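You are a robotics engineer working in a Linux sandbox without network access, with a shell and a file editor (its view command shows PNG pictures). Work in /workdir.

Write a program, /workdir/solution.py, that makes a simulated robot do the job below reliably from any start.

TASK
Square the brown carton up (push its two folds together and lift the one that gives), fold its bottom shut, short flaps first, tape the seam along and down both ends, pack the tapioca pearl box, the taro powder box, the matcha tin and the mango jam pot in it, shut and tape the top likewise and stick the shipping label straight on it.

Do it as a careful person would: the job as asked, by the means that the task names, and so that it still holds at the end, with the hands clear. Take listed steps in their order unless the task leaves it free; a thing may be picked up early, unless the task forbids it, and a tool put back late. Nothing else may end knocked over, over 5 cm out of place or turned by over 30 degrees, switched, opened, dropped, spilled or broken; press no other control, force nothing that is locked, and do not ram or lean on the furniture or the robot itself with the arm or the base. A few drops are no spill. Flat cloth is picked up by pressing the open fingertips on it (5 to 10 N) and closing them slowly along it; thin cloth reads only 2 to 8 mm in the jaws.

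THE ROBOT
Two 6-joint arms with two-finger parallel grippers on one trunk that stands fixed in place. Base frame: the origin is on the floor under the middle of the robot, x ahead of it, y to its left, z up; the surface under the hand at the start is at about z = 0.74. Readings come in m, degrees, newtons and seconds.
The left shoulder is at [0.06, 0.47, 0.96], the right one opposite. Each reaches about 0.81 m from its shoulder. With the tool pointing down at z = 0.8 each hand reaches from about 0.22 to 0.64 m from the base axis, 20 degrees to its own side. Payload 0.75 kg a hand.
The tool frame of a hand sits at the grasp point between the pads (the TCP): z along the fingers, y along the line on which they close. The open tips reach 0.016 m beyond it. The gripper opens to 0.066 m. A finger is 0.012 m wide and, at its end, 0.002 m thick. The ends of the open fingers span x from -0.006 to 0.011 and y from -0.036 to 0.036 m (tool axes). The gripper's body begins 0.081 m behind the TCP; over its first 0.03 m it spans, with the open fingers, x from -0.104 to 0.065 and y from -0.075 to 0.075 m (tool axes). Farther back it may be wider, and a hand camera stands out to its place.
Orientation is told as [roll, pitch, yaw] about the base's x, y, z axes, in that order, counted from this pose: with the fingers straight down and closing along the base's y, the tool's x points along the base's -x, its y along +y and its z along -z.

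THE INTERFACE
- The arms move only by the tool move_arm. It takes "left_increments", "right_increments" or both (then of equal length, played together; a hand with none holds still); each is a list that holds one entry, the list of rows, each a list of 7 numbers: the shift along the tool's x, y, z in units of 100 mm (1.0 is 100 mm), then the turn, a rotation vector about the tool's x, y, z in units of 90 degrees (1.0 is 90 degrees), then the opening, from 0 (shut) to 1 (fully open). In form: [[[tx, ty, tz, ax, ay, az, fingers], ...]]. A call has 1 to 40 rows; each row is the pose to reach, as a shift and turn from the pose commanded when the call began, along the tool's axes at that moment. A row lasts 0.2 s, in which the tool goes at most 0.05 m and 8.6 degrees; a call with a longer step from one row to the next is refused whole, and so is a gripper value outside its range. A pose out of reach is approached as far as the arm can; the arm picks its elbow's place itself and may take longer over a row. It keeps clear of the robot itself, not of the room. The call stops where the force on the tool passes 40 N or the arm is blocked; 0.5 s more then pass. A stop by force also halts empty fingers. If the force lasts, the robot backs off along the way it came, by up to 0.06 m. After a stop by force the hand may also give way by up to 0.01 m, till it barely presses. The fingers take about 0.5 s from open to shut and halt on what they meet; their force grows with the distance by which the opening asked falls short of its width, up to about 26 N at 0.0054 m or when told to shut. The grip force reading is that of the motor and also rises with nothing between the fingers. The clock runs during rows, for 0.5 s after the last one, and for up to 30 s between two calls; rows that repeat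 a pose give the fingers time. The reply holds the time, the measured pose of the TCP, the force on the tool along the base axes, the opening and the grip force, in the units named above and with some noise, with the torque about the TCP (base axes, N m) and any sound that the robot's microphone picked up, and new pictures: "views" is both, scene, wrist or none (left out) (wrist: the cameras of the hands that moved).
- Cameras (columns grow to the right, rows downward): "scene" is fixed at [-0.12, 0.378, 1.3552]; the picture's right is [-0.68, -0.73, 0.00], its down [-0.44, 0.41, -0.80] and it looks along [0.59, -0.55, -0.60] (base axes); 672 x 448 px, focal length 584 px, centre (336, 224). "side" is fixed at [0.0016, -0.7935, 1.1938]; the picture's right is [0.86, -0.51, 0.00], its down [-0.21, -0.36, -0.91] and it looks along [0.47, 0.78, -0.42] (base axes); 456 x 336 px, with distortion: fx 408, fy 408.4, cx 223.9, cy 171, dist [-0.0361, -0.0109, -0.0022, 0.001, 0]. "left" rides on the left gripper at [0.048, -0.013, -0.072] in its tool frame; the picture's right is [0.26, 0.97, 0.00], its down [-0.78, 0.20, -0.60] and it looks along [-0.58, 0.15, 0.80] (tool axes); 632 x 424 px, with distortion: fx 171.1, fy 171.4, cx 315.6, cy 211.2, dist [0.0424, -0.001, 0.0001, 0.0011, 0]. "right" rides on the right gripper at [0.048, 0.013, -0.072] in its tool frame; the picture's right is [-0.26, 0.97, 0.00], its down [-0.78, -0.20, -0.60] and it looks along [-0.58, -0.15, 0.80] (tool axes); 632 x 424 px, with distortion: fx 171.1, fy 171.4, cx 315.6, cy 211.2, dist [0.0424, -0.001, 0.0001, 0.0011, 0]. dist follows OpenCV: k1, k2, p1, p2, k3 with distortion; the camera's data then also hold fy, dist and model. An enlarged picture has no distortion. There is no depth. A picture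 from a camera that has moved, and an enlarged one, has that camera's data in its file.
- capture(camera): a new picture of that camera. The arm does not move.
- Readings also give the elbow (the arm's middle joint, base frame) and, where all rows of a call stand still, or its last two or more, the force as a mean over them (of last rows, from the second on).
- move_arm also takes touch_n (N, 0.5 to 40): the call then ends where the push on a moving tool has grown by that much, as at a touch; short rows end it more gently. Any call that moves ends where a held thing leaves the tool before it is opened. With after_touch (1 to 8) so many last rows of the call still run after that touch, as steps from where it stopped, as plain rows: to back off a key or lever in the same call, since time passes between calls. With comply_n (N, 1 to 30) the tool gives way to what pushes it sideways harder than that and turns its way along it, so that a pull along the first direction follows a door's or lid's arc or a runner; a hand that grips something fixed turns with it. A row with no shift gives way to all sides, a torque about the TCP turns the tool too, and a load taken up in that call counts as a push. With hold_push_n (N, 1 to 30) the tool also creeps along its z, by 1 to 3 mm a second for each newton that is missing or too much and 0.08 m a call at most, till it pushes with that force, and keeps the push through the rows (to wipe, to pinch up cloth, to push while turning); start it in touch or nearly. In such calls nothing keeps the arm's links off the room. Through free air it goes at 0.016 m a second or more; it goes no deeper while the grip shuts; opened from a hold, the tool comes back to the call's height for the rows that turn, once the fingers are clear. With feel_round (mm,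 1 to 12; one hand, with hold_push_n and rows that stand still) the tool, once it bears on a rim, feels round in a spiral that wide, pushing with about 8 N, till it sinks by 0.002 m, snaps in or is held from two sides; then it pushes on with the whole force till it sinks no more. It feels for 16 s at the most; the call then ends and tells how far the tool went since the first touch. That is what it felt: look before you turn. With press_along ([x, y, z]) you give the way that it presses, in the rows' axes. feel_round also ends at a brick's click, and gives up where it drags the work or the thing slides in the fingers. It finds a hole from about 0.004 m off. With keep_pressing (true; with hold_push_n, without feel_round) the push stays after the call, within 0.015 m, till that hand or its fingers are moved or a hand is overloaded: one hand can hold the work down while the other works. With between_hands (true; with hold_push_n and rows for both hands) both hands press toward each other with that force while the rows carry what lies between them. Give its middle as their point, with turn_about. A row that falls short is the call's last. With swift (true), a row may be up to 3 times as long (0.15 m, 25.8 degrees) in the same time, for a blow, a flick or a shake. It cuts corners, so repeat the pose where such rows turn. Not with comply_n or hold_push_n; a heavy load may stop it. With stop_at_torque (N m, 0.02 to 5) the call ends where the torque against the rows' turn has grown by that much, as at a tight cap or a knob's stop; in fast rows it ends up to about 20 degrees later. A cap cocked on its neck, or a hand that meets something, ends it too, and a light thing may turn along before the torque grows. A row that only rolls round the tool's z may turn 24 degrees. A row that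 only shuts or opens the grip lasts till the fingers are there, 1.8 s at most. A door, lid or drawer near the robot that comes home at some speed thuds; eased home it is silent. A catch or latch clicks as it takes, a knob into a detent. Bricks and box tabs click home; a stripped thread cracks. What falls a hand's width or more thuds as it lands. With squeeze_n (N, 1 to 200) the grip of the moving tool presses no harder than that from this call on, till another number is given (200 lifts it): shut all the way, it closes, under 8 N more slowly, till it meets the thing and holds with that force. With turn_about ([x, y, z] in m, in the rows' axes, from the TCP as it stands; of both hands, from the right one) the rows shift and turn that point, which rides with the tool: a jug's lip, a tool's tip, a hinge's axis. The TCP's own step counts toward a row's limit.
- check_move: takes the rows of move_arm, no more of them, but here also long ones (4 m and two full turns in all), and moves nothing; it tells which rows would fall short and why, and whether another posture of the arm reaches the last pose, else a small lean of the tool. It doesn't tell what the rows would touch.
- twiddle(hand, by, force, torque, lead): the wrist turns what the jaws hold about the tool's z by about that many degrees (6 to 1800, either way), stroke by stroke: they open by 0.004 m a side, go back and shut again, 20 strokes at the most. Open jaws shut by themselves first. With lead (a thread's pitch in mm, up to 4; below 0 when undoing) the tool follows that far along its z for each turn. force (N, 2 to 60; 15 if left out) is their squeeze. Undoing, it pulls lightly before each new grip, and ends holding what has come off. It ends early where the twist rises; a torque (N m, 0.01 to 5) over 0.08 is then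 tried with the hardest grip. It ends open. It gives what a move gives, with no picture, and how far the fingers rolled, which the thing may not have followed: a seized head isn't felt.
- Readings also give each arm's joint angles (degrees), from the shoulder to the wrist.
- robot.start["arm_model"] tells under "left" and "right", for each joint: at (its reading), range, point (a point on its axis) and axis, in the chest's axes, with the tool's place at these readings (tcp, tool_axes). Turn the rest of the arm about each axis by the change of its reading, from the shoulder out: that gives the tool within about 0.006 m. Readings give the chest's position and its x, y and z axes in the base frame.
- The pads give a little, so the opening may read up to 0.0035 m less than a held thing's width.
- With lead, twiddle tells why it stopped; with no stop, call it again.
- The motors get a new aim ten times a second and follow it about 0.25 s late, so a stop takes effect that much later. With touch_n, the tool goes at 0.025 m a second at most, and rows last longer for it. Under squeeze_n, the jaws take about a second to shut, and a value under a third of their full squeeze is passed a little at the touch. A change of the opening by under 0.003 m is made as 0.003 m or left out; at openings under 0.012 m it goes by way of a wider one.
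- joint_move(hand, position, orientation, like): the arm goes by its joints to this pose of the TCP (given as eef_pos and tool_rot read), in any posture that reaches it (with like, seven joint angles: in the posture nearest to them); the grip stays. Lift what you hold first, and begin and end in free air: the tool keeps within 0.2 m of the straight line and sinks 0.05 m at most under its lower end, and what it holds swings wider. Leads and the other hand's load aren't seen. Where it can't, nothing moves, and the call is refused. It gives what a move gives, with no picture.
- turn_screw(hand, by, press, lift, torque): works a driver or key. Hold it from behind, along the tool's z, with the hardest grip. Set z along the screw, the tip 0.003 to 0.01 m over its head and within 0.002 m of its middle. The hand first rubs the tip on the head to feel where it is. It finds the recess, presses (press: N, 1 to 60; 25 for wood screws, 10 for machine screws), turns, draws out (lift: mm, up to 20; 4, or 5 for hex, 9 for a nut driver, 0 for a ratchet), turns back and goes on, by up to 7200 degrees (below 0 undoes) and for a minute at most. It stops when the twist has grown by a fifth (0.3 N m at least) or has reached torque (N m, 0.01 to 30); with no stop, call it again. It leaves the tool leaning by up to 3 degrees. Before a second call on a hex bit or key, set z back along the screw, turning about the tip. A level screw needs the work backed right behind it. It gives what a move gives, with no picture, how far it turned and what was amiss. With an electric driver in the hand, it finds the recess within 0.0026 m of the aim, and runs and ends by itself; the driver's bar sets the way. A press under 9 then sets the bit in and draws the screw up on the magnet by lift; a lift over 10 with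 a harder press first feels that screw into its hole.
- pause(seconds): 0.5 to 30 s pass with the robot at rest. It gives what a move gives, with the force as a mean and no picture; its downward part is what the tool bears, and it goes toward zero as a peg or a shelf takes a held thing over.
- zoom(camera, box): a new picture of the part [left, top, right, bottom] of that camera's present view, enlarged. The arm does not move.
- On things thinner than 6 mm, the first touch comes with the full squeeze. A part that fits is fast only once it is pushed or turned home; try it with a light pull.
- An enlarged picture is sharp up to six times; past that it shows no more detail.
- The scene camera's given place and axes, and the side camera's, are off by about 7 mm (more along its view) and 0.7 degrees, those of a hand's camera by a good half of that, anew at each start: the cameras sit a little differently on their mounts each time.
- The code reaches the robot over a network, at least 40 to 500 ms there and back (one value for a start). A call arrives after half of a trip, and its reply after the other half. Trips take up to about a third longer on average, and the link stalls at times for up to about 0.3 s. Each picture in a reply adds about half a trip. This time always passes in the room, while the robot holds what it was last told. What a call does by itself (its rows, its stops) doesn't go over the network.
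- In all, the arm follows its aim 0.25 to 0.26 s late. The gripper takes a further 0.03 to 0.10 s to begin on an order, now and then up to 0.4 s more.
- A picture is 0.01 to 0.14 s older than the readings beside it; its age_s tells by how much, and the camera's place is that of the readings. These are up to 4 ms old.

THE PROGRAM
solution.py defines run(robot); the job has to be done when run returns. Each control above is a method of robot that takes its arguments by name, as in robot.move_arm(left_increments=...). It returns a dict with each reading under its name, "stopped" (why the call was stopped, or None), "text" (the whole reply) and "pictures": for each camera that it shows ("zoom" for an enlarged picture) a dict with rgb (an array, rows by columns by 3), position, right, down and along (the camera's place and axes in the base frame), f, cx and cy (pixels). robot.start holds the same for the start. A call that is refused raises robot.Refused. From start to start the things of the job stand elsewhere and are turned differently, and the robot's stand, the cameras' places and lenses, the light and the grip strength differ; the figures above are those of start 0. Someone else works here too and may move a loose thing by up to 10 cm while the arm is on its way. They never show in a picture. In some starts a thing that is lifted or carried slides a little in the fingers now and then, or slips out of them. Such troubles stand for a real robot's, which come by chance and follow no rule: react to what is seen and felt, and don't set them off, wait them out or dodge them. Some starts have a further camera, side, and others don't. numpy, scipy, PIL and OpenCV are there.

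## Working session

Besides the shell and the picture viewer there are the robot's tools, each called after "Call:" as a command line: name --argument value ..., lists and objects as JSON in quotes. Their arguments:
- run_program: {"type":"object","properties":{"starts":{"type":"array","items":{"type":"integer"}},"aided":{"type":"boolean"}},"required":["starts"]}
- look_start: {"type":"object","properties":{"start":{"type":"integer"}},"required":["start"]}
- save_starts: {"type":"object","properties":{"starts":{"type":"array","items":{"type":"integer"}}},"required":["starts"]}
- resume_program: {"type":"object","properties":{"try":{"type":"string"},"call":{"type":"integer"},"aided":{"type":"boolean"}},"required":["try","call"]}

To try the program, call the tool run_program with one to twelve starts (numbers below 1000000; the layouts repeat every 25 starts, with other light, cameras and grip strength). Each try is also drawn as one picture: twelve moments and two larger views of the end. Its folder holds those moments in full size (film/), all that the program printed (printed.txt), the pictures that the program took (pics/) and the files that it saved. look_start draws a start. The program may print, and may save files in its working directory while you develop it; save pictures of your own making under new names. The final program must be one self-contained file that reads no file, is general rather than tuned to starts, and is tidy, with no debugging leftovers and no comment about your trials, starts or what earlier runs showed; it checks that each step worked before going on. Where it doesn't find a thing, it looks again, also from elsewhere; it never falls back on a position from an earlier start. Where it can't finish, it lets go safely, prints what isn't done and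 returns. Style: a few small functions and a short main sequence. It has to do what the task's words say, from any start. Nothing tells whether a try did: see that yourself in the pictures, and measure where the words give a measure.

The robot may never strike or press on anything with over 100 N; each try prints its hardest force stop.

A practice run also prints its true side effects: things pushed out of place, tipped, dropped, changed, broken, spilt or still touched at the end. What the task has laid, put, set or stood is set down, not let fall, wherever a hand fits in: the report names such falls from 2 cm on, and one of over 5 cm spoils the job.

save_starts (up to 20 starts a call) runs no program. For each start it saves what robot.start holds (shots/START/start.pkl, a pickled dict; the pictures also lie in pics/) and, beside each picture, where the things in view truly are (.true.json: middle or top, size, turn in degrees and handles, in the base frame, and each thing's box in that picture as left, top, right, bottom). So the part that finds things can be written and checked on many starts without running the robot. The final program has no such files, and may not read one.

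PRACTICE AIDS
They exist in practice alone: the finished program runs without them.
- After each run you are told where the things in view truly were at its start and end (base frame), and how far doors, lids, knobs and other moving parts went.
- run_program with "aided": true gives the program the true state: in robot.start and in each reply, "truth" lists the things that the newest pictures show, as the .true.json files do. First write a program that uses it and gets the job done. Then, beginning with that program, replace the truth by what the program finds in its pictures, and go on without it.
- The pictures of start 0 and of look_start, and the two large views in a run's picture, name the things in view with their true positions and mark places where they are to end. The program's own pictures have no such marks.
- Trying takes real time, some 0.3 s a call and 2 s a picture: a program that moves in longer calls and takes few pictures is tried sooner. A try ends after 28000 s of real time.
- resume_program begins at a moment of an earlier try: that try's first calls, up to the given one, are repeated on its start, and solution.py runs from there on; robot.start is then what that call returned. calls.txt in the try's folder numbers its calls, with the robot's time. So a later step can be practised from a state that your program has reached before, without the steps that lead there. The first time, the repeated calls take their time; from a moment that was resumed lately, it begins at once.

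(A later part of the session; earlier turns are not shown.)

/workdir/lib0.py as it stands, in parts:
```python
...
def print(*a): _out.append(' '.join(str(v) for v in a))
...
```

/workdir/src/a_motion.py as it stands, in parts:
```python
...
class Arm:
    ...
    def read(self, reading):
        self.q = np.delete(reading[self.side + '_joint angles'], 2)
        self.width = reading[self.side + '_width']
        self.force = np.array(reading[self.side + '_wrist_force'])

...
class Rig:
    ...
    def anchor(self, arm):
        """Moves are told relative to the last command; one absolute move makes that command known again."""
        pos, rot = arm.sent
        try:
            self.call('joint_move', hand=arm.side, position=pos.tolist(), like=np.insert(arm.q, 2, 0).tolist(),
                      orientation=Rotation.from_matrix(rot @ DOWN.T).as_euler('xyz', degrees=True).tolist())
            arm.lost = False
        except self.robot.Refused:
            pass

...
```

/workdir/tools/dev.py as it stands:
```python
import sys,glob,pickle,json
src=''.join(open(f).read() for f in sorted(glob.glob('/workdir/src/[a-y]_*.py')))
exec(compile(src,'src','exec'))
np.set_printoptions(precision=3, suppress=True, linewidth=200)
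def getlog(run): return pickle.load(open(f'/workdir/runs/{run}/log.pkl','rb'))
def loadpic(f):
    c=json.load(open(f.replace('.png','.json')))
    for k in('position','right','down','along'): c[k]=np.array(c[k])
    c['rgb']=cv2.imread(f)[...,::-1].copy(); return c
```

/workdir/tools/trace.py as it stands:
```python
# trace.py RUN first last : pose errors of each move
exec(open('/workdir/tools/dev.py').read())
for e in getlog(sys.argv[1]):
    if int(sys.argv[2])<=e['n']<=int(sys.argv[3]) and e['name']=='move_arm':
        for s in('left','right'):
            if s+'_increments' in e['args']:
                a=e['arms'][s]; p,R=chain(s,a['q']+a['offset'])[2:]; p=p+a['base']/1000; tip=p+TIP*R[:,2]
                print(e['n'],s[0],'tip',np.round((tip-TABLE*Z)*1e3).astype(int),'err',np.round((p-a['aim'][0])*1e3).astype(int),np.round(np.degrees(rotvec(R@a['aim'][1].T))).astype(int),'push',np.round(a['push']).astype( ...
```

```bash
cd /workdir; python3 tools/trace.py 090_start0 80 86;  python3 tools/trace.py 090_start0 136 150; python3 - <<'E'
exec(open('/workdir/tools/dev.py').read())
for e in getlog('090_start0'):
    if e['name']=='joint_move' or e['n'] in(80,): print(e['n'],e['name'],{k:np.round(v,3) if k!='hand' else v for k,v in e['args'].items() if 'incr' not in k},e['reply']['text'][:330].replace('\n',' | '))
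E
```

```text
80 r tip [ 378 -435   32] err [-4 -1 -8] [0 1 0] push [1 2 2] F [-2  1  0] w 65.8
81 l tip [ 326 -140   16] err [-14 -14  11] [-1 -1 -3] push [0 0 0] F [-1  0 -2] w 13.0
82 l tip [ 311 -128   90] err [-11 -15  28] [-3 -2 -2] push [0 0 0] F [ 1 -5 -2] w 13.0
83 l tip [ 306 -121  248] err [-17  -8  29] [-3 -2 -2] push [0 0 0] F [ 1  0 -3] w 13.0
84 r tip [ 380 -436   33] err [ 1 -1  1] [0 0 0] push [0 0 0] F [ 2 -1 -4] w 65.8
85 r tip [ 375 -461   89] err [ 2 -2  2] [ 0 -1  0] push [0 0 0] F [ 0  1 -4] w 65.8
86 r tip [ 375 -460  222] err [ 1 -2  3] [-1 -1  0] push [0 0 0] F [ 0  1 -2] w 65.8
136 r tip [ 404 -310   13] err [ 4 -2  2] [0 0 0] push [  0   5 -14] F [-4 -8 19] w 65.8
137 r tip [ 402 -308   61] err [2 0 0] [0 0 0] push [0 0 0] F [ 0 -1 -3] w 65.8
138 l tip [356 236 320] err [-7  0 15] [-3 -2 -2] push [0 0 0] F [ 0  0 -1] w 13.0
139 r tip [ 364 -417  307] err [0 0 3] [0 0 0] push [0 0 0] F [ 1  0 -2] w 65.8
144 l tip [ 335 -140  103] err [-11 -16  32] [-3 -2 -3] push [0 0 0] F [-2  5  2] w 0.0
145 r tip [ 406 -313   60] err [ 1 -2  0] [0 0 0] push [0 0 0] F [0 0 1] w 65.8
146 r tip [ 404 -312   13] err [ 0 -1  2] [0 0 0] push [0 0 0] F [-2 -2 14] w 65.8
147 r tip [ 404 -312   13] err [ 0 -1  2] [0 0 0] push [  0   0 -14] F [-1 -1 25] w 65.8
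148 l tip [ 336 -142   42] err [ -9 -19  33] [-3 -2 -2] push [0 0 0] F [-2  6  2] w 0.0
149 l tip [ 335 -156    4] err [-24 -28  32] [-3 -1 -4] push [0 0 0] F [-4  7  3] w 0.0
150 l tip [ 337 -155    1] err [-22 -27  29] [-2 -1 -4] push [  0   0 -18] F [-8 12 21] w 0.0
80 move_arm {} clock: 188.8 | left_eef_pos: [0.3286, -0.1236, 0.7556] | left_tool_rot: [43.2, -1.8, -131.2] | left_wrist_force: [0.2, -0.1, 0.2] | left_ft_torque: [-0.09, 0.04, -0.11] | left_width: 0.0 | left_grasp_force: 0.1 | left_joint angles: [71.4, 56.7, 0.0, 68.6, -53.0, 24.0, -15.6] | left_elbow: [0.151, 0.2011, 1.075] | right_eef_pos: [0.3668, -0.4454, 
107 joint_move {'hand': 'right', 'position': array([ 0.367, -0.474,  0.971]), 'like': array([-25.7,  -3.1,   0. , 121.8,  41.5,  75.8, -31. ]), 'orientation': array([ 41.136,  -2.434, -11.497])} clock: 251.7 | left_eef_pos: [0.358, 0.2315, 1.0745] | left_tool_rot: [-1.1, -19.8, -47.1] | left_wrist_force: [3.4, -2.7, 1.6] | left_ft_torque: [0.06, 0.11, 0.02] | left_width: 0.013 | left_grasp_force: 0.2 | left_joint angles: [36.2, -8.2, 0.0, 98.8, 5.1, 70.4, -12.1] | left_elbow: [0.073, 0.4608, 1.2649] | right_eef_pos: [0.368, -0.476, 0.967
```

```bash
cd /workdir && wc -l src/*.py
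```

```text
  360 src/a_motion.py
  206 src/b_camera.py
  124 src/c_model.py
  144 src/c_search.py
  228 src/d_square.py
  103 src/e_flaps.py
  138 src/f_goods.py
  136 src/g_tape.py
   47 src/h_label.py
  130 src/i_main.py
   80 src/z_dev.py
 1696 total
```

```bash
cd /workdir && cat src/a_motion.py
```

```text
import re
from contextlib import suppress
from itertools import product

import cv2
import numpy as np
from scipy.ndimage import (binary_closing, binary_opening, distance_transform_edt, gaussian_filter1d,
                           map_coordinates, uniform_filter1d)
from scipy.spatial.transform import Rotation

X, Y, Z = np.eye(3)
TABLE = 0.74
DOWN = np.diag([-1.0, 1.0, -1.0])       # fingers straight down, closing along y
TIP = 0.016                             # from the grasp point to the fingertips
OPEN = 0.066


class Failed(Exception):
    """A step did not work."""


# ---------------------------------------------------------------- geometry

def vec(*v):
    return np.array(v, float)


def unit(v):
    return np.asarray(v, float) / np.linalg.norm(v)


def wrap(degrees, period=360):
    return (degrees + period / 2) % period - period / 2


def turn(axis, degrees):
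    a = np.radians(degrees)
    k = np.array([[0, -axis[2], axis[1]], [axis[2], 0, -axis[0]], [-axis[1], axis[0], 0]])
    return np.eye(3) + np.sin(a) * k + (1 - np.cos(a)) * k @ k


def rotvec(rot):
    return Rotation.from_matrix(rot).as_rotvec()


def rotmat(v):
    return Rotation.from_rotvec(v).as_matrix()


def heading(v):
    return np.degrees(np.arctan2(v[1], v[0]))


def level(azimuth):
    return turn(Z, azimuth)[:, 0]


def tool(azimuth, lean=0.0, roll=0.0):
    """Fingers leaning from straight down toward an azimuth; at roll 0 the camera is underneath."""
    return turn(Z, azimuth) @ turn(Y, -lean) @ DOWN @ turn(Z, roll)


def between(starts, ends, step):
    """Even steps from each start pose to its end pose; a radian of turn counts as 0.25 m."""
    legs = [(p0, r0, p1 - p0, rotvec(r1 @ r0.T)) for (p0, r0), (p1, r1) in zip(starts, ends)]
    length = max(max(np.linalg.norm(shift), 0.25 * np.linalg.norm(spin)) for *_, shift, spin in legs)
    count = max(1, int(np.ceil(length / step)))
    return [[(pos + t * shift, rotmat(t * spin) @ rot) for pos, rot, shift, spin in legs]
            for t in np.arange(1, count + 1) / count]


# ---------------------------------------------------------------- arms

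SHOULDER = {'left': vec(0.06, 0.47, 0.96), 'right': vec(0.06, -0.47, 0.96)}
UPPER, KINK, FORE, HAND = 0.3059, 11.31, 0.3, 0.1997
LIMITS = np.array([[-175, 175], [-104, 70], [20, 178], [-175, 175], [5, 126], [-175, 175]])
FLANGE = np.array([[0, 0, 1], [0, 1, 0], [-1, 0, 0.0]])
DROOP = vec(0, 0.15, 0.09, 0.2, 0.2, 0)             # degrees per N m of the arm's weight
STIFFNESS = vec(1.2, 5.5, 5.5, 1.2, 1.2, 0.15)       # N m per degree
FRICTION = vec(0.14, 0.8, 0.5, 0.3, 0.3, 0.2)       # degrees by which a joint stops short
LEVERS = np.radians([0.3, 0.3, 0.25, 0.15, 0.15, 0.15])     # metres of travel per degree, roughly
GRIPPER = [(0, -0.055, -0.085, 0.026), (0, 0, -0.09, 0.034), (0, 0.055, -0.085, 0.026), (0.05, 0, -0.075, 0.022),
           (-0.085, 0, -0.105, 0.032), (-0.045, 0, -0.125, 0.025), (0, 0, -0.14, 0.036)]
FINGER = [(0.002, 0.009, 0.007), (0.007, -0.012, 0.012), (0.015, -0.042, 0.02)]


def chain(side, q):
    """Forward kinematics: points and axes of the joints, and the tool's position and axes."""
    s = -1 if side == 'left' else 1
    waist = turn(Z, s * q[0])
    elbow = SHOULDER[side] + UPPER * (waist @ turn(Y, q[1] + KINK))[:, 2]
    fore = waist @ turn(Y, q[1] + q[2] - 90) @ turn(X, s * q[3])
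    wrist = elbow + FORE * fore[:, 0]
    hand = fore @ turn(Y, q[4]) @ turn(X, s * q[5])
    points = np.array([SHOULDER[side], SHOULDER[side], elbow, wrist, wrist, wrist])
    axes = np.array([s * Z, waist[:, 1], waist[:, 1], s * fore[:, 0], fore[:, 1], s * hand[:, 0]])
    return points, axes, wrist + HAND * hand[:, 0], hand @ FLANGE


def posture(side, pos, rot):
    """Inverse kinematics, with the arm stretched if the pose is too far."""
    s = -1 if side == 'left' else 1
    w = pos - HAND * rot[:, 2] - SHOULDER[side]
    d = np.clip(np.linalg.norm(w), 0.02, UPPER + FORE)
    lift = np.arccos(min(1, (UPPER ** 2 + d * d - FORE ** 2) / (2 * UPPER * d)))
    q1 = np.degrees(np.arctan2(np.hypot(w[0], w[1]), w[2]) - lift) - KINK
    q2 = np.degrees(np.arccos(min(1, (d * d - UPPER ** 2 - FORE ** 2) / (2 * UPPER * FORE)))) + KINK
    m = (turn(Z, heading(w)) @ turn(Y, q1 + q2 - 90)).T @ rot @ FLANGE.T
    q3, q4, q5 = np.degrees([np.arctan2(m[1, 0], -m[2, 0]), np.arccos(np.clip(m[0, 0], -1, 1)),
                             np.arctan2(m[0, 1], m[0, 2])])
    return vec(s * heading(w), q1, q2, s * q3, q4, s * q5)


def margin(q):
    """Degrees left to the nearest end of a joint's range."""
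    return min((q - LIMITS[:, 0]).min(), (LIMITS[:, 1] - q).min())


def weight_torques(side, q):
    points, axes, _, rot = chain(side, q)
    shoulder, elbow, wrist = points[1:4]
    masses = [(0.8, 0.3 * shoulder + 0.7 * elbow, 1), (0.73, 0.38 * elbow + 0.62 * wrist, 2),
              (0.87, wrist + 0.1 * rot[:, 2] - 0.017 * rot[:, 0], 5)]
    return sum((np.cross(c - points, -9.8 * m * Z) * axes).sum(1) * (np.arange(6) <= last)
               for m, c, last in masses)


def balls(side, q, width, load=()):
    """The forearm, the hand and its load as balls: rows of x, y, z, radius."""
    points, _, pos, rot = chain(side, q)
    fingers = [(0, s * (width / 2 + out), z, r) for s in (-1, 1) for out, z, r in FINGER]
    hand = np.array(GRIPPER + fingers + list(load))
    hand[:, :3] = pos + hand[:, :3] @ rot.T
    return np.vstack([hand, np.column_stack([np.linspace(points[2], points[3], 7), np.full(7, 0.04)])])


def box(centre, axes, size):
    return np.asarray(centre, float), axes, np.asarray(size) / 2


FIXTURES = [box((0.5, 0, TABLE - 0.1), np.eye(3), (2, 3, 0.2)),         # the table
            box((0, 0, 0.66), np.eye(3), (0.34, 1.24, 0.38)),           # the robot's stand
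            box((0.9, -0.2, 0.88), np.eye(3), (0.4, 0.7, 0.28))]        # the back of the table, with the leaflet
NOTHING = np.array([[9.0, 9, 9, 0]])


class Room:
    """Boxes and balls to keep clear of."""

    def __init__(self, boxes, others=NOTHING):
        self.centres, self.axes, self.halves = map(np.array, zip(*boxes))
        self.others = others

    def clearance(self, own):
        over = np.abs(np.einsum('bkj,kji->bki', own[:, None, :3] - self.centres, self.axes)) - self.halves
        to_boxes = np.linalg.norm(np.maximum(over, 0), axis=2) + np.minimum(over.max(2), 0)
        to_others = np.linalg.norm(own[:, None, :3] - self.others[:, :3], axis=2) - self.others[:, 3]
        return (np.minimum(to_boxes.min(1), to_others.min(1)) - own[:, 3]).min()


def route(clearance, start, goal):
    """Joint angles along a short way that keeps clear, by way of up to two random postures."""
    def steps(corners):
        return np.vstack([np.linspace(a, b, 2 + int(np.abs(b - a) @ LEVERS / 0.035))[1:]
                          for a, b in zip(corners, corners[1:])])

    def free(way):
        ends = [(start, clearance(start)), (goal, clearance(goal))]
        return all(clearance(q) > min(0.03, *(c - 0.003 + 0.15 * np.abs(q - end) @ LEVERS for end, c in ends))
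                   for q in way[random.permutation(len(way))])

    if margin(goal) < 0:
        raise Failed('a pose is out of reach')
    random = np.random.default_rng(0)
    if free(steps([start, goal])):
        return steps([start, goal])
    for spread in (8, 14, 20, 30, 45):
        ways = []
        for count in (1, 2) * 120:
            vias = [start + (goal - start) * t + spread * (random.normal(size=6) - vec(0, 0.7, 0.3, 0, 0, 0))
                    for t in np.sort(random.random(count))]
            if min(map(margin, vias)) > 8:
                ways.append(steps([start, *vias, goal]))
        for way in sorted(ways, key=len):
            if free(way):
                return way
    raise Failed('there is no free way for an arm')


class Arm:
    """One arm. Its poses are true poses: the joints' offsets, droop and friction are allowed for."""

    def __init__(self, side, reading):
        self.side = side
        self.base = np.zeros(3)             # true minus given place of its shoulder, in mm
        self.offset = np.zeros(6)           # true minus read joint angles
        self.mount = np.zeros(6)            # true minus given camera pose: mm and degrees in the tool's axes
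        self.table = None                   # the table's colour in its camera
        self.slack = np.zeros(6)            # the way in which each joint moved last
        self.unload()
        self.read(reading)
        self.grip = 1.0
        self.lost = False                   # whether the pose last commanded is uncertain
        self.restart()

    def unload(self):
        self.load = []                      # balls round the thing in the hand
        self.weight = 0.0, np.zeros(3)      # its weight and its middle, in the tool's axes
        self.point = TIP * Z                # where the tool pushes, in its own axes
        self.source = None                  # the pose at which the thing was picked up

    def read(self, reading):
        self.q = np.delete(reading[self.side + '_joint angles'], 2)
        self.width = reading[self.side + '_width']
        self.force = np.array(reading[self.side + '_wrist_force'])

    def tool_at(self, q):
        pos, rot = chain(self.side, q)[2:]
        return pos + self.base / 1000, rot

    def joints_for(self, pos, rot):
        return posture(self.side, pos - self.base / 1000, rot)

    def pose(self):
        return self.tool_at(self.q + self.offset)

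    def tips(self):
        pos, rot = self.pose()
        return pos + TIP * rot[:, 2]

    def trail(self):
        """How far the tool is from its aim."""
        return np.linalg.norm(self.pose()[0] - self.aim[0])

    def balls(self, q=None, grip=None):
        own = balls(self.side, self.aim_q if q is None else q, max(self.width, OPEN * (grip or 0)), self.load)
        return own + np.r_[self.base / 1000, 0]

    def restart(self):
        """Go on from where the arm is."""
        self.push = np.zeros(3)             # the force that the tool is to exert
        self.aim = self.pose()
        self.aim_q = self.q + self.offset
        self.sent = self.command(self.aim_q)

    def command(self, q):
        points, axes, pos, rot = chain(self.side, q)
        weight, middle = self.weight
        torques = sum((np.cross(pos + rot @ at - points, force) * axes).sum(1)
                      for at, force in ((self.point, self.push), (middle, weight * Z)))
        motor = (q - self.offset - DROOP * weight_torques(self.side, q) + FRICTION * self.slack
                 + torques / STIFFNESS)
        return chain(self.side, motor)[2:]

    def advance(self, pos, rot):
        """Make a pose the aim and give the command that leads there."""
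        q = self.joints_for(pos, rot)
        self.slack = np.clip(self.slack + wrap(q - self.aim_q) / 0.4, -1, 1)
        self.aim, self.aim_q = (pos, rot), q
        return self.command(q)


class Rig:
    """The robot: moves its arms and takes pictures."""

    def __init__(self, robot):
        self.robot = robot
        self.left, self.right = Arm('left', robot.start), Arm('right', robot.start)
        self.arms = self.left, self.right
        self.places = {}                    # name: where it was seen last
        self.things = {}                    # name: boxes that the arms keep clear of
        self.packed = []                    # the goods that are in the carton
        self.spare = None                   # a map of the room that there is on the table

    def call(self, name, **arguments):
        reply = getattr(self.robot, name)(**arguments)
        if 'left_width' in reply:
            self.left.read(reply)
            self.right.read(reply)
        return reply

    @staticmethod
    def heard(reply, sound):
        return sum(line.count(sound) for line in reply['text'].splitlines() if line.startswith('heard'))

    def other(self, arm):
        return self.left if arm is self.right else self.right

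    def boxes(self, *without):
        return [b for name, boxes in self.things.items() if name not in without for b in boxes]

    def ease(self, arm, poses, *without):
        """From 0 to 1, how well the arm can take these poses; below 0 it can't."""
        postures = [arm.joints_for(*pose[:2]) for pose in poses]
        joints = (min(map(margin, postures)) - 8) / 20
        if joints < 0:
            return joints
        room = Room(FIXTURES[1:2] + self.boxes(*without))
        return min(1, joints, room.clearance(arm.balls(postures[0], 1)) / 0.015)

    def anchor(self, arm):
        """Moves are told relative to the last command; one absolute move makes that command known again."""
        pos, rot = arm.sent
        try:
            self.call('joint_move', hand=arm.side, position=pos.tolist(), like=np.insert(arm.q, 2, 0).tolist(),
                      orientation=Rotation.from_matrix(rot @ DOWN.T).as_euler('xyz', degrees=True).tolist())
            arm.lost = False
        except self.robot.Refused:
            pass

    def travel(self, arm, pos, rot, grip=None, **options):
        """Go through free air, round the things that are known."""
        if arm.lost:
            self.anchor(arm)
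        room = Room(FIXTURES + self.boxes(), self.other(arm).balls())
        way = route(lambda q: room.clearance(arm.balls(q, grip)), arm.aim_q, arm.joints_for(pos, rot))
        return self.move({arm: [(*arm.tool_at(q), grip) for q in way]}, step=0.035, **options)

    def move(self, paths, step=0.025, **options):
        """Follow {arm: [(position, axes, opening), ...]}; None keeps a value. Gives the last reply."""
        arms = list(paths)
        rows = [[arm.sent + (arm.grip,) for arm in arms]]
        for goals in zip(*paths.values()):
            ends = []
            for arm, (pos, rot, grip) in zip(arms, goals):
                ends.append((arm.aim[0] if pos is None else pos, arm.aim[1] if rot is None else rot))
                arm.grip = arm.grip if grip is None else grip
            for poses in between([arm.aim for arm in arms], ends, step):
                commands = [arm.advance(*pose) for arm, pose in zip(arms, poses)]
                rows += [[pose + (arm.grip,) for arm, pose in zip(arms, part)]
                         for part in between([row[:2] for row in rows[-1]], commands, 0.035)]
        for first in range(1, len(rows), 40):
            increments = {}
            for arm, part in zip(arms, zip(*rows[first:first + 40])):
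                pos, rot = arm.sent
                increments[arm.side + '_increments'] = [[
                    [*(rot.T @ (p - pos) * 10).tolist(), *(rotvec(rot.T @ r) * 2 / np.pi).tolist(), float(g)]
                    for p, r, g in part]]
                arm.sent = part[-1][:2]
            reply = self.call('move_arm', **increments, **options)
            self.judge(reply, arms)
        return reply

    @staticmethod
    def judge(reply, arms):
        short = [(float(m), float(d)) for m, d in re.findall(r'short by ([\d.]+) m and ([\d.]+) deg', reply['text'])]
        for arm in arms:
            arm.lost |= bool(reply['stopped'] or short)
            if reply['stopped']:
                arm.restart()
                arm.sent = chain(arm.side, arm.q)[2:]
        if reply['stopped'] or any(m > 0.012 or d > 8 for m, d in short):
            raise Failed('an arm was stopped' if reply['stopped'] else 'a pose is out of reach')

    def go(self, arm, pos=None, rot=None, grip=None, **options):
        return self.move({arm: [(pos, rot, grip)]}, **options)

    def release(self, arms, opening, lift):
        self.move({arm: [(None, None, opening)] for arm in arms})
        self.move({arm: [(arm.aim[0] + lift * Z, None, None)] for arm in arms})
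```

```bash
cd /workdir && cat src/d_square.py
```

```text
# ---------------------------------------------------------------- squaring the carton

WORK = Place((0.345, -0.16, TABLE), -35)        # where both hands reach all of the carton
PACK = Place((0.35, -0.2, TABLE), -25)          # where the right hand reaches all of its inside
ROOMY = 0.04 * X                                # a skewed carton stands further out, clear of the robot
PINCH = tool(22, 90, -90)                       # takes the upper flap of a lying carton


def rim_of(place, stance):
    """The frame of a standing carton at the height of its upper folds."""
    return place.shifted(0, 0, STANCES[stance][1] + HEIGHT / 2)


def slant(angle):
    """From the middle of a standing carton to the middle of its left wall, if its corners have this angle."""
    return level(angle) * (WIDTH + CARD) / 2


def pin_pose(flat, inward=0.0, height=0.007):
    """The left fingertips on the narrow ledge that the lowest flap shows. A lying carton's x points away."""
    return flat.pose(vec(inward - HEIGHT / 2 - FLAP + 0.002, 0.045, height), tool(-25, 43, 90), 0)


def fold_pose(flat, angle, depth, height=0.0):
    """The lower right finger is so deep under the right fold, which has risen by this angle."""
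    rot = tool(90, 45, 90)
    fold = -LENGTH / 2 * Y + CARD * Z + turn(X, -angle) @ vec(-0.015, -WIDTH - 0.001, -CARD)
    return flat.pose(fold + turn(X, -max(angle, 45)) @ Y * depth + height * Z + OPEN / 2 * rot[:, 1], rot, 1)


def upper_edge(angle):
    """The point at which the upper flap of a carton that lies on its side is taken."""
    return vec(-HEIGHT / 2 - FLAP, 0.06 - WIDTH * np.cos(np.radians(angle)), WIDTH * np.sin(np.radians(angle)) + 0.005)


def opening_place(rig):
    """Where the left hand reaches the flat carton and it has room to rise."""
    far_side = [vec(0.137, y, 0) for y in np.linspace(-0.29, 0.14, 12)] + [vec(x, 0.15, 0) for x in (0, 0.05, 0.1)]

    def merit(flat):
        return min(1, spare(rig, [flat.at(*point) for point in far_side]) / 0.015, (flat.centre[0] - 0.44) / 0.02,
                   (margin(rig.left.joints_for(*pin_pose(flat)[:2])) - 5) / 9) - flat.at(-0.1, 0, 0)[1]

    return max((spot(n) for n in product(range(450, 481, 5), range(-230, -119, 10), range(-18, 10, 3))), key=merit)


def bear_down(rig, arm, force):
    """Press on what is just below. Gives the height at which the fingertips come to rest."""
    arm.push = -force * Z
    rig.move({arm: [(None, None, None)] * 2})
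    return arm.tips()[2] - TABLE


def press_pose(flat, height=0.011, tilt=1.2):
    """Astride the lower layer's hinge, the flat carton rocks till both right fingertips bear on it."""
    return flat.pose(vec(-0.03, -LENGTH / 2, height), turn(X, tilt) @ tool(0), 1)


def press_flat(rig, flat, tilt=1.2):
    rig.travel(rig.right, *press_pose(flat, 0.06, tilt))
    rig.move({rig.right: [press_pose(flat, tilt=tilt)]}, step=0.012)
    bear_down(rig, rig.right, 14)


def lift_off(rig, arm, height=0.05):
    arm.push = 0 * Z
    rig.move({arm: [(arm.aim[0] + up * Z, None, None) for up in (0.003, height)]})


def drag_flat(rig, goal):
    """Slide the flat carton under the right fingertips till it lies at the goal. Gives its place."""
    for tries, tilt in enumerate((1.2, 1.2, 2.5, 0, 1.8, 0.6)):
        flat = find_carton(rig, flat_model(rig.places['carton']), rig.arms)
        if flat.near(goal, 0.007 + 0.002 * tries, 3 + 0.5 * tries):
            return flat
        press_flat(rig, flat, tilt)
        start, end = (press_pose(place, tilt=tilt) for place in (flat, goal))
        way = end[0] - start[0]
        rig.right.push += 6 * way / max(0.02, np.linalg.norm(way))      # against the friction
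        rig.move({rig.right: [start, end]}, step=0.008)
        lift_off(rig, rig.right)
        rig.places['carton'] = goal
    raise Failed('the flat carton does not slide')


def pin_flat(rig, flat):
    """While the right hand holds the carton, the left fingertips glide on to the ledge and under the flap above it."""
    left = rig.left
    rig.travel(left, *pin_pose(flat, -0.003, 0.07))
    press_flat(rig, flat)
    rig.move({left: [pin_pose(flat, -0.004, 0.025), pin_pose(flat, -0.004, 0.008)]}, step=0.008)
    height = 0.004 + left.aim[0][2] - left.pose()[0][2]
    rig.move({left: [pin_pose(flat, -0.004, height), pin_pose(flat, 0.011, height)]}, step=0.002)
    rig.note('in', (flat.axes.T @ (rig.left.tips() - flat.at(-HEIGHT / 2 - FLAP + 0.002, 0.045, 0)) * 1e3).round(1), round(height * 1e3, 1))
    if bear_down(rig, left, 18) > 0.007:
        raise Failed('the fingertips are not on the lowest flap')
    lift_off(rig, rig.right)


def push_folds(rig, flat):
    """The left hand keeps the left fold in place; the right one pushes the other toward it and lifts it."""
    left, right = rig.arms
    pin_flat(rig, flat)
    rig.travel(right, *fold_pose(flat, 0, -0.018, 0.05))
    rig.move({right: [fold_pose(flat, 0, -0.018, -0.0095)]}, step=0.012)
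    right.push = flat.axes @ Y * 3
    rig.move({right: [fold_pose(flat, 2, 0.012, 0.0055)]}, step=0.004)
    for angle in (10, 20, 30, 45, 60, 75, 90, 100, 110):
        right.push = flat.axes @ turn(X, -max(angle, 45)) @ Z * 3
        rig.move({right: [fold_pose(flat, angle, 0.018)]}, step=0.008)
        if angle <= 30 and right.trail() > 0.012 or angle == 30 and not agrees(rig, carton_model('lying', flat, angle)):
            raise Failed('the carton does not open')
    rig.call('pause', seconds=15)
    right.push = 0 * Z
    rig.move({right: [fold_pose(flat, angle, 0.018) for angle in range(100, 39, -10)]
              + [fold_pose(flat, 35, -0.03), fold_pose(flat, 35, -0.05, 0.05)]}, step=0.012)
    left.push = 0 * Z
    rig.move({left: [pin_pose(flat, 0.005, 0.018), pin_pose(flat, 0, 0.12)]})


def pinch_flaps(rig, *arms):
    rig.move({arm: [(None, None, 0)] for arm in arms})
    if not all(0.0012 < arm.width < 0.008 for arm in arms):
        raise Failed('a flap is not in the fingers')


def stand_up(rig, lying, edge, depth, goal):
    """Pinch the upper flap of a lying carton and stand the carton up with that flap on top.

    edge: where to take the flap; depth: from there to the carton's far end; goal: that point's place at the
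    end, with x pointing out of the carton.
    """
    arm, bite = rig.right, 0.04
    rig.travel(arm, *lying.pose(edge - 0.02 * PINCH[:, 2], turn(Y, 12) @ PINCH, 1))
    rig.move({arm: [lying.pose(edge + bite * X, PINCH)]}, step=0.012)
    pinch_flaps(rig, arm)
    depth -= bite
    path = []
    for angle in range(0, 91, 10):
        s, c = np.sin(np.radians(angle)), np.cos(np.radians(angle))
        tips = lying.at(*(edge + bite * X))
        tips += (vec(0.25 + edge[2], goal.centre[1], 0) - tips) * (1 - c)
        tips[2] = TABLE + depth * s + edge[2] * c + 0.02 + 0.05 * s
        path.append(Place(tips, lying.yaw).pose(0 * Z, turn(Y, angle) @ PINCH))
    above = goal.shifted(0, 0, depth + 0.07)
    path += [Place(tips, lying.yaw).toward(above, t).pose(0 * Z, turn(Y, 90) @ PINCH) for t in np.arange(1, 7) / 6]
    rig.move({arm: path}, step=0.015)
    rig.go(arm, arm.aim[0] - 0.07 * Z, step=0.01)
    rig.release([arm], 0.6, 0.07)


def flap_poses(rim, angle, height=FLAP - 0.035):
    """The left and the right hand's pose on the long flaps."""
    return [rim.pose(side * (slant(angle) - 0.05 * X) + height * Z, tool(0, lean)) for side, lean in ((1, 35), (-1, 22))]


def take_flaps(rig, rim, angle):
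    for arm, (pos, rot, _) in zip(rig.arms, flap_poses(rim, angle, FLAP + 0.02)):
        rig.travel(arm, pos, rot, 1)
    carry(rig, rim, angle)
    pinch_flaps(rig, *rig.arms)


def carry(rig, rim, angle, torque=0):
    """Move the hands that are on the long flaps; the torque bends the walls."""
    apart = 2 * slant(angle) - 0.1 * X
    for arm, side in zip(rig.arms, (1, -1)):
        arm.push = side * rim.axes @ apart * torque / (0.2 * slant(angle)[1])
    rig.move({arm: [pose] for arm, pose in zip(rig.arms, flap_poses(rim, angle))}, step=0.012)


def overbend(rig, rim, angle):
    """The walls spring back, so bend them well past square, in the air; then set the carton down at its place."""
    goal = Place(WORK.at(0, 0, rim.centre[2] - TABLE), WORK.yaw)
    lifted = Place(goal.centre + ROOMY + 0.06 * Z, goal.yaw)
    take_flaps(rig, rim, angle)
    carry(rig, rim.shifted(0, 0, 0.06), angle)
    carry(rig, lifted, angle)
    for to in np.linspace(angle, 137, 7)[1:]:
        carry(rig, lifted, to, 0.27 * min(1, (to - angle) / 50))
    rig.call('pause', seconds=15)
    for to in np.linspace(137, 89, 5)[1:]:
        carry(rig, lifted, to, 0.27 * (to - 89) / 48)
    for height in (0.03, 0.002):
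        carry(rig, goal.shifted(0, 0, height), 89)
    rig.release(rig.arms, 0.5, 0.07)


def slide(rig, rim, goal):
    """Draw the open carton to the goal by its long flaps."""
    take_flaps(rig, rim, 90)
    for t in np.linspace(0, 1, 5):
        carry(rig, rim.toward(goal, t).shifted(0, 0, 0.002), 90)
    rig.release(rig.arms, 0.5, 0.07)


def clamp_poses(middle, tilt, gap=0.0, roll=0):
    """Both hands on the long walls. Tilted fingertips reach further, but slide on the card."""
    out = WIDTH / 2 + CARD + gap + 0.005 * np.sin(np.radians(tilt))
    return [middle.pose(side * out * Y, turn(Y, roll - 22 * side) @ tool(-90 * side, 90 - tilt), 1) for side in (1, -1)]


def clamp(rig, middle, tilt, force=0, **options):
    for arm, side in zip(rig.arms, (1, -1)):
        arm.push = middle.axes @ Y * -side * force
    rig.move({arm: [pose] for arm, pose in zip(rig.arms, clamp_poses(middle, tilt, **options))}, step=0.012)


def tip_over(rig, rim):
    """Lay the carton, which stands bottom up, on its far end. Gives its place."""
    start = rim.shifted(-0.01, 0, -0.05)
    middle = Place((0.37, -0.17, start.centre[2]), -10)
    for arm, pose in zip(rig.arms, clamp_poses(start, 42, gap=0.025)):
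        rig.travel(arm, *pose)
    clamp(rig, start, 42)
    for t in np.linspace(0, 1, 6):
        clamp(rig, start.toward(middle, t), 42 - 38 * t * t, force=8)
    for roll in range(0, 91, 15):
        a = np.radians(roll)
        place = middle.shifted(0.03 * roll / 90, 0, 0.14 * np.cos(a) + 0.1335 * np.sin(a) - 0.12)
        clamp(rig, place, 4, force=10, roll=roll)
    place = place.shifted(0, 0, -0.021)
    for force, gap in ((10, 0), (0, 0), (0, 0.03)):
        clamp(rig, place, 4, force, gap=gap, roll=90)
    rig.move({arm: [(arm.aim[0] + vec(0, 0.03 * side, 0.1), None, None)] for arm, side in zip(rig.arms, (1, -1))})
    return spot(place.numbers())
```

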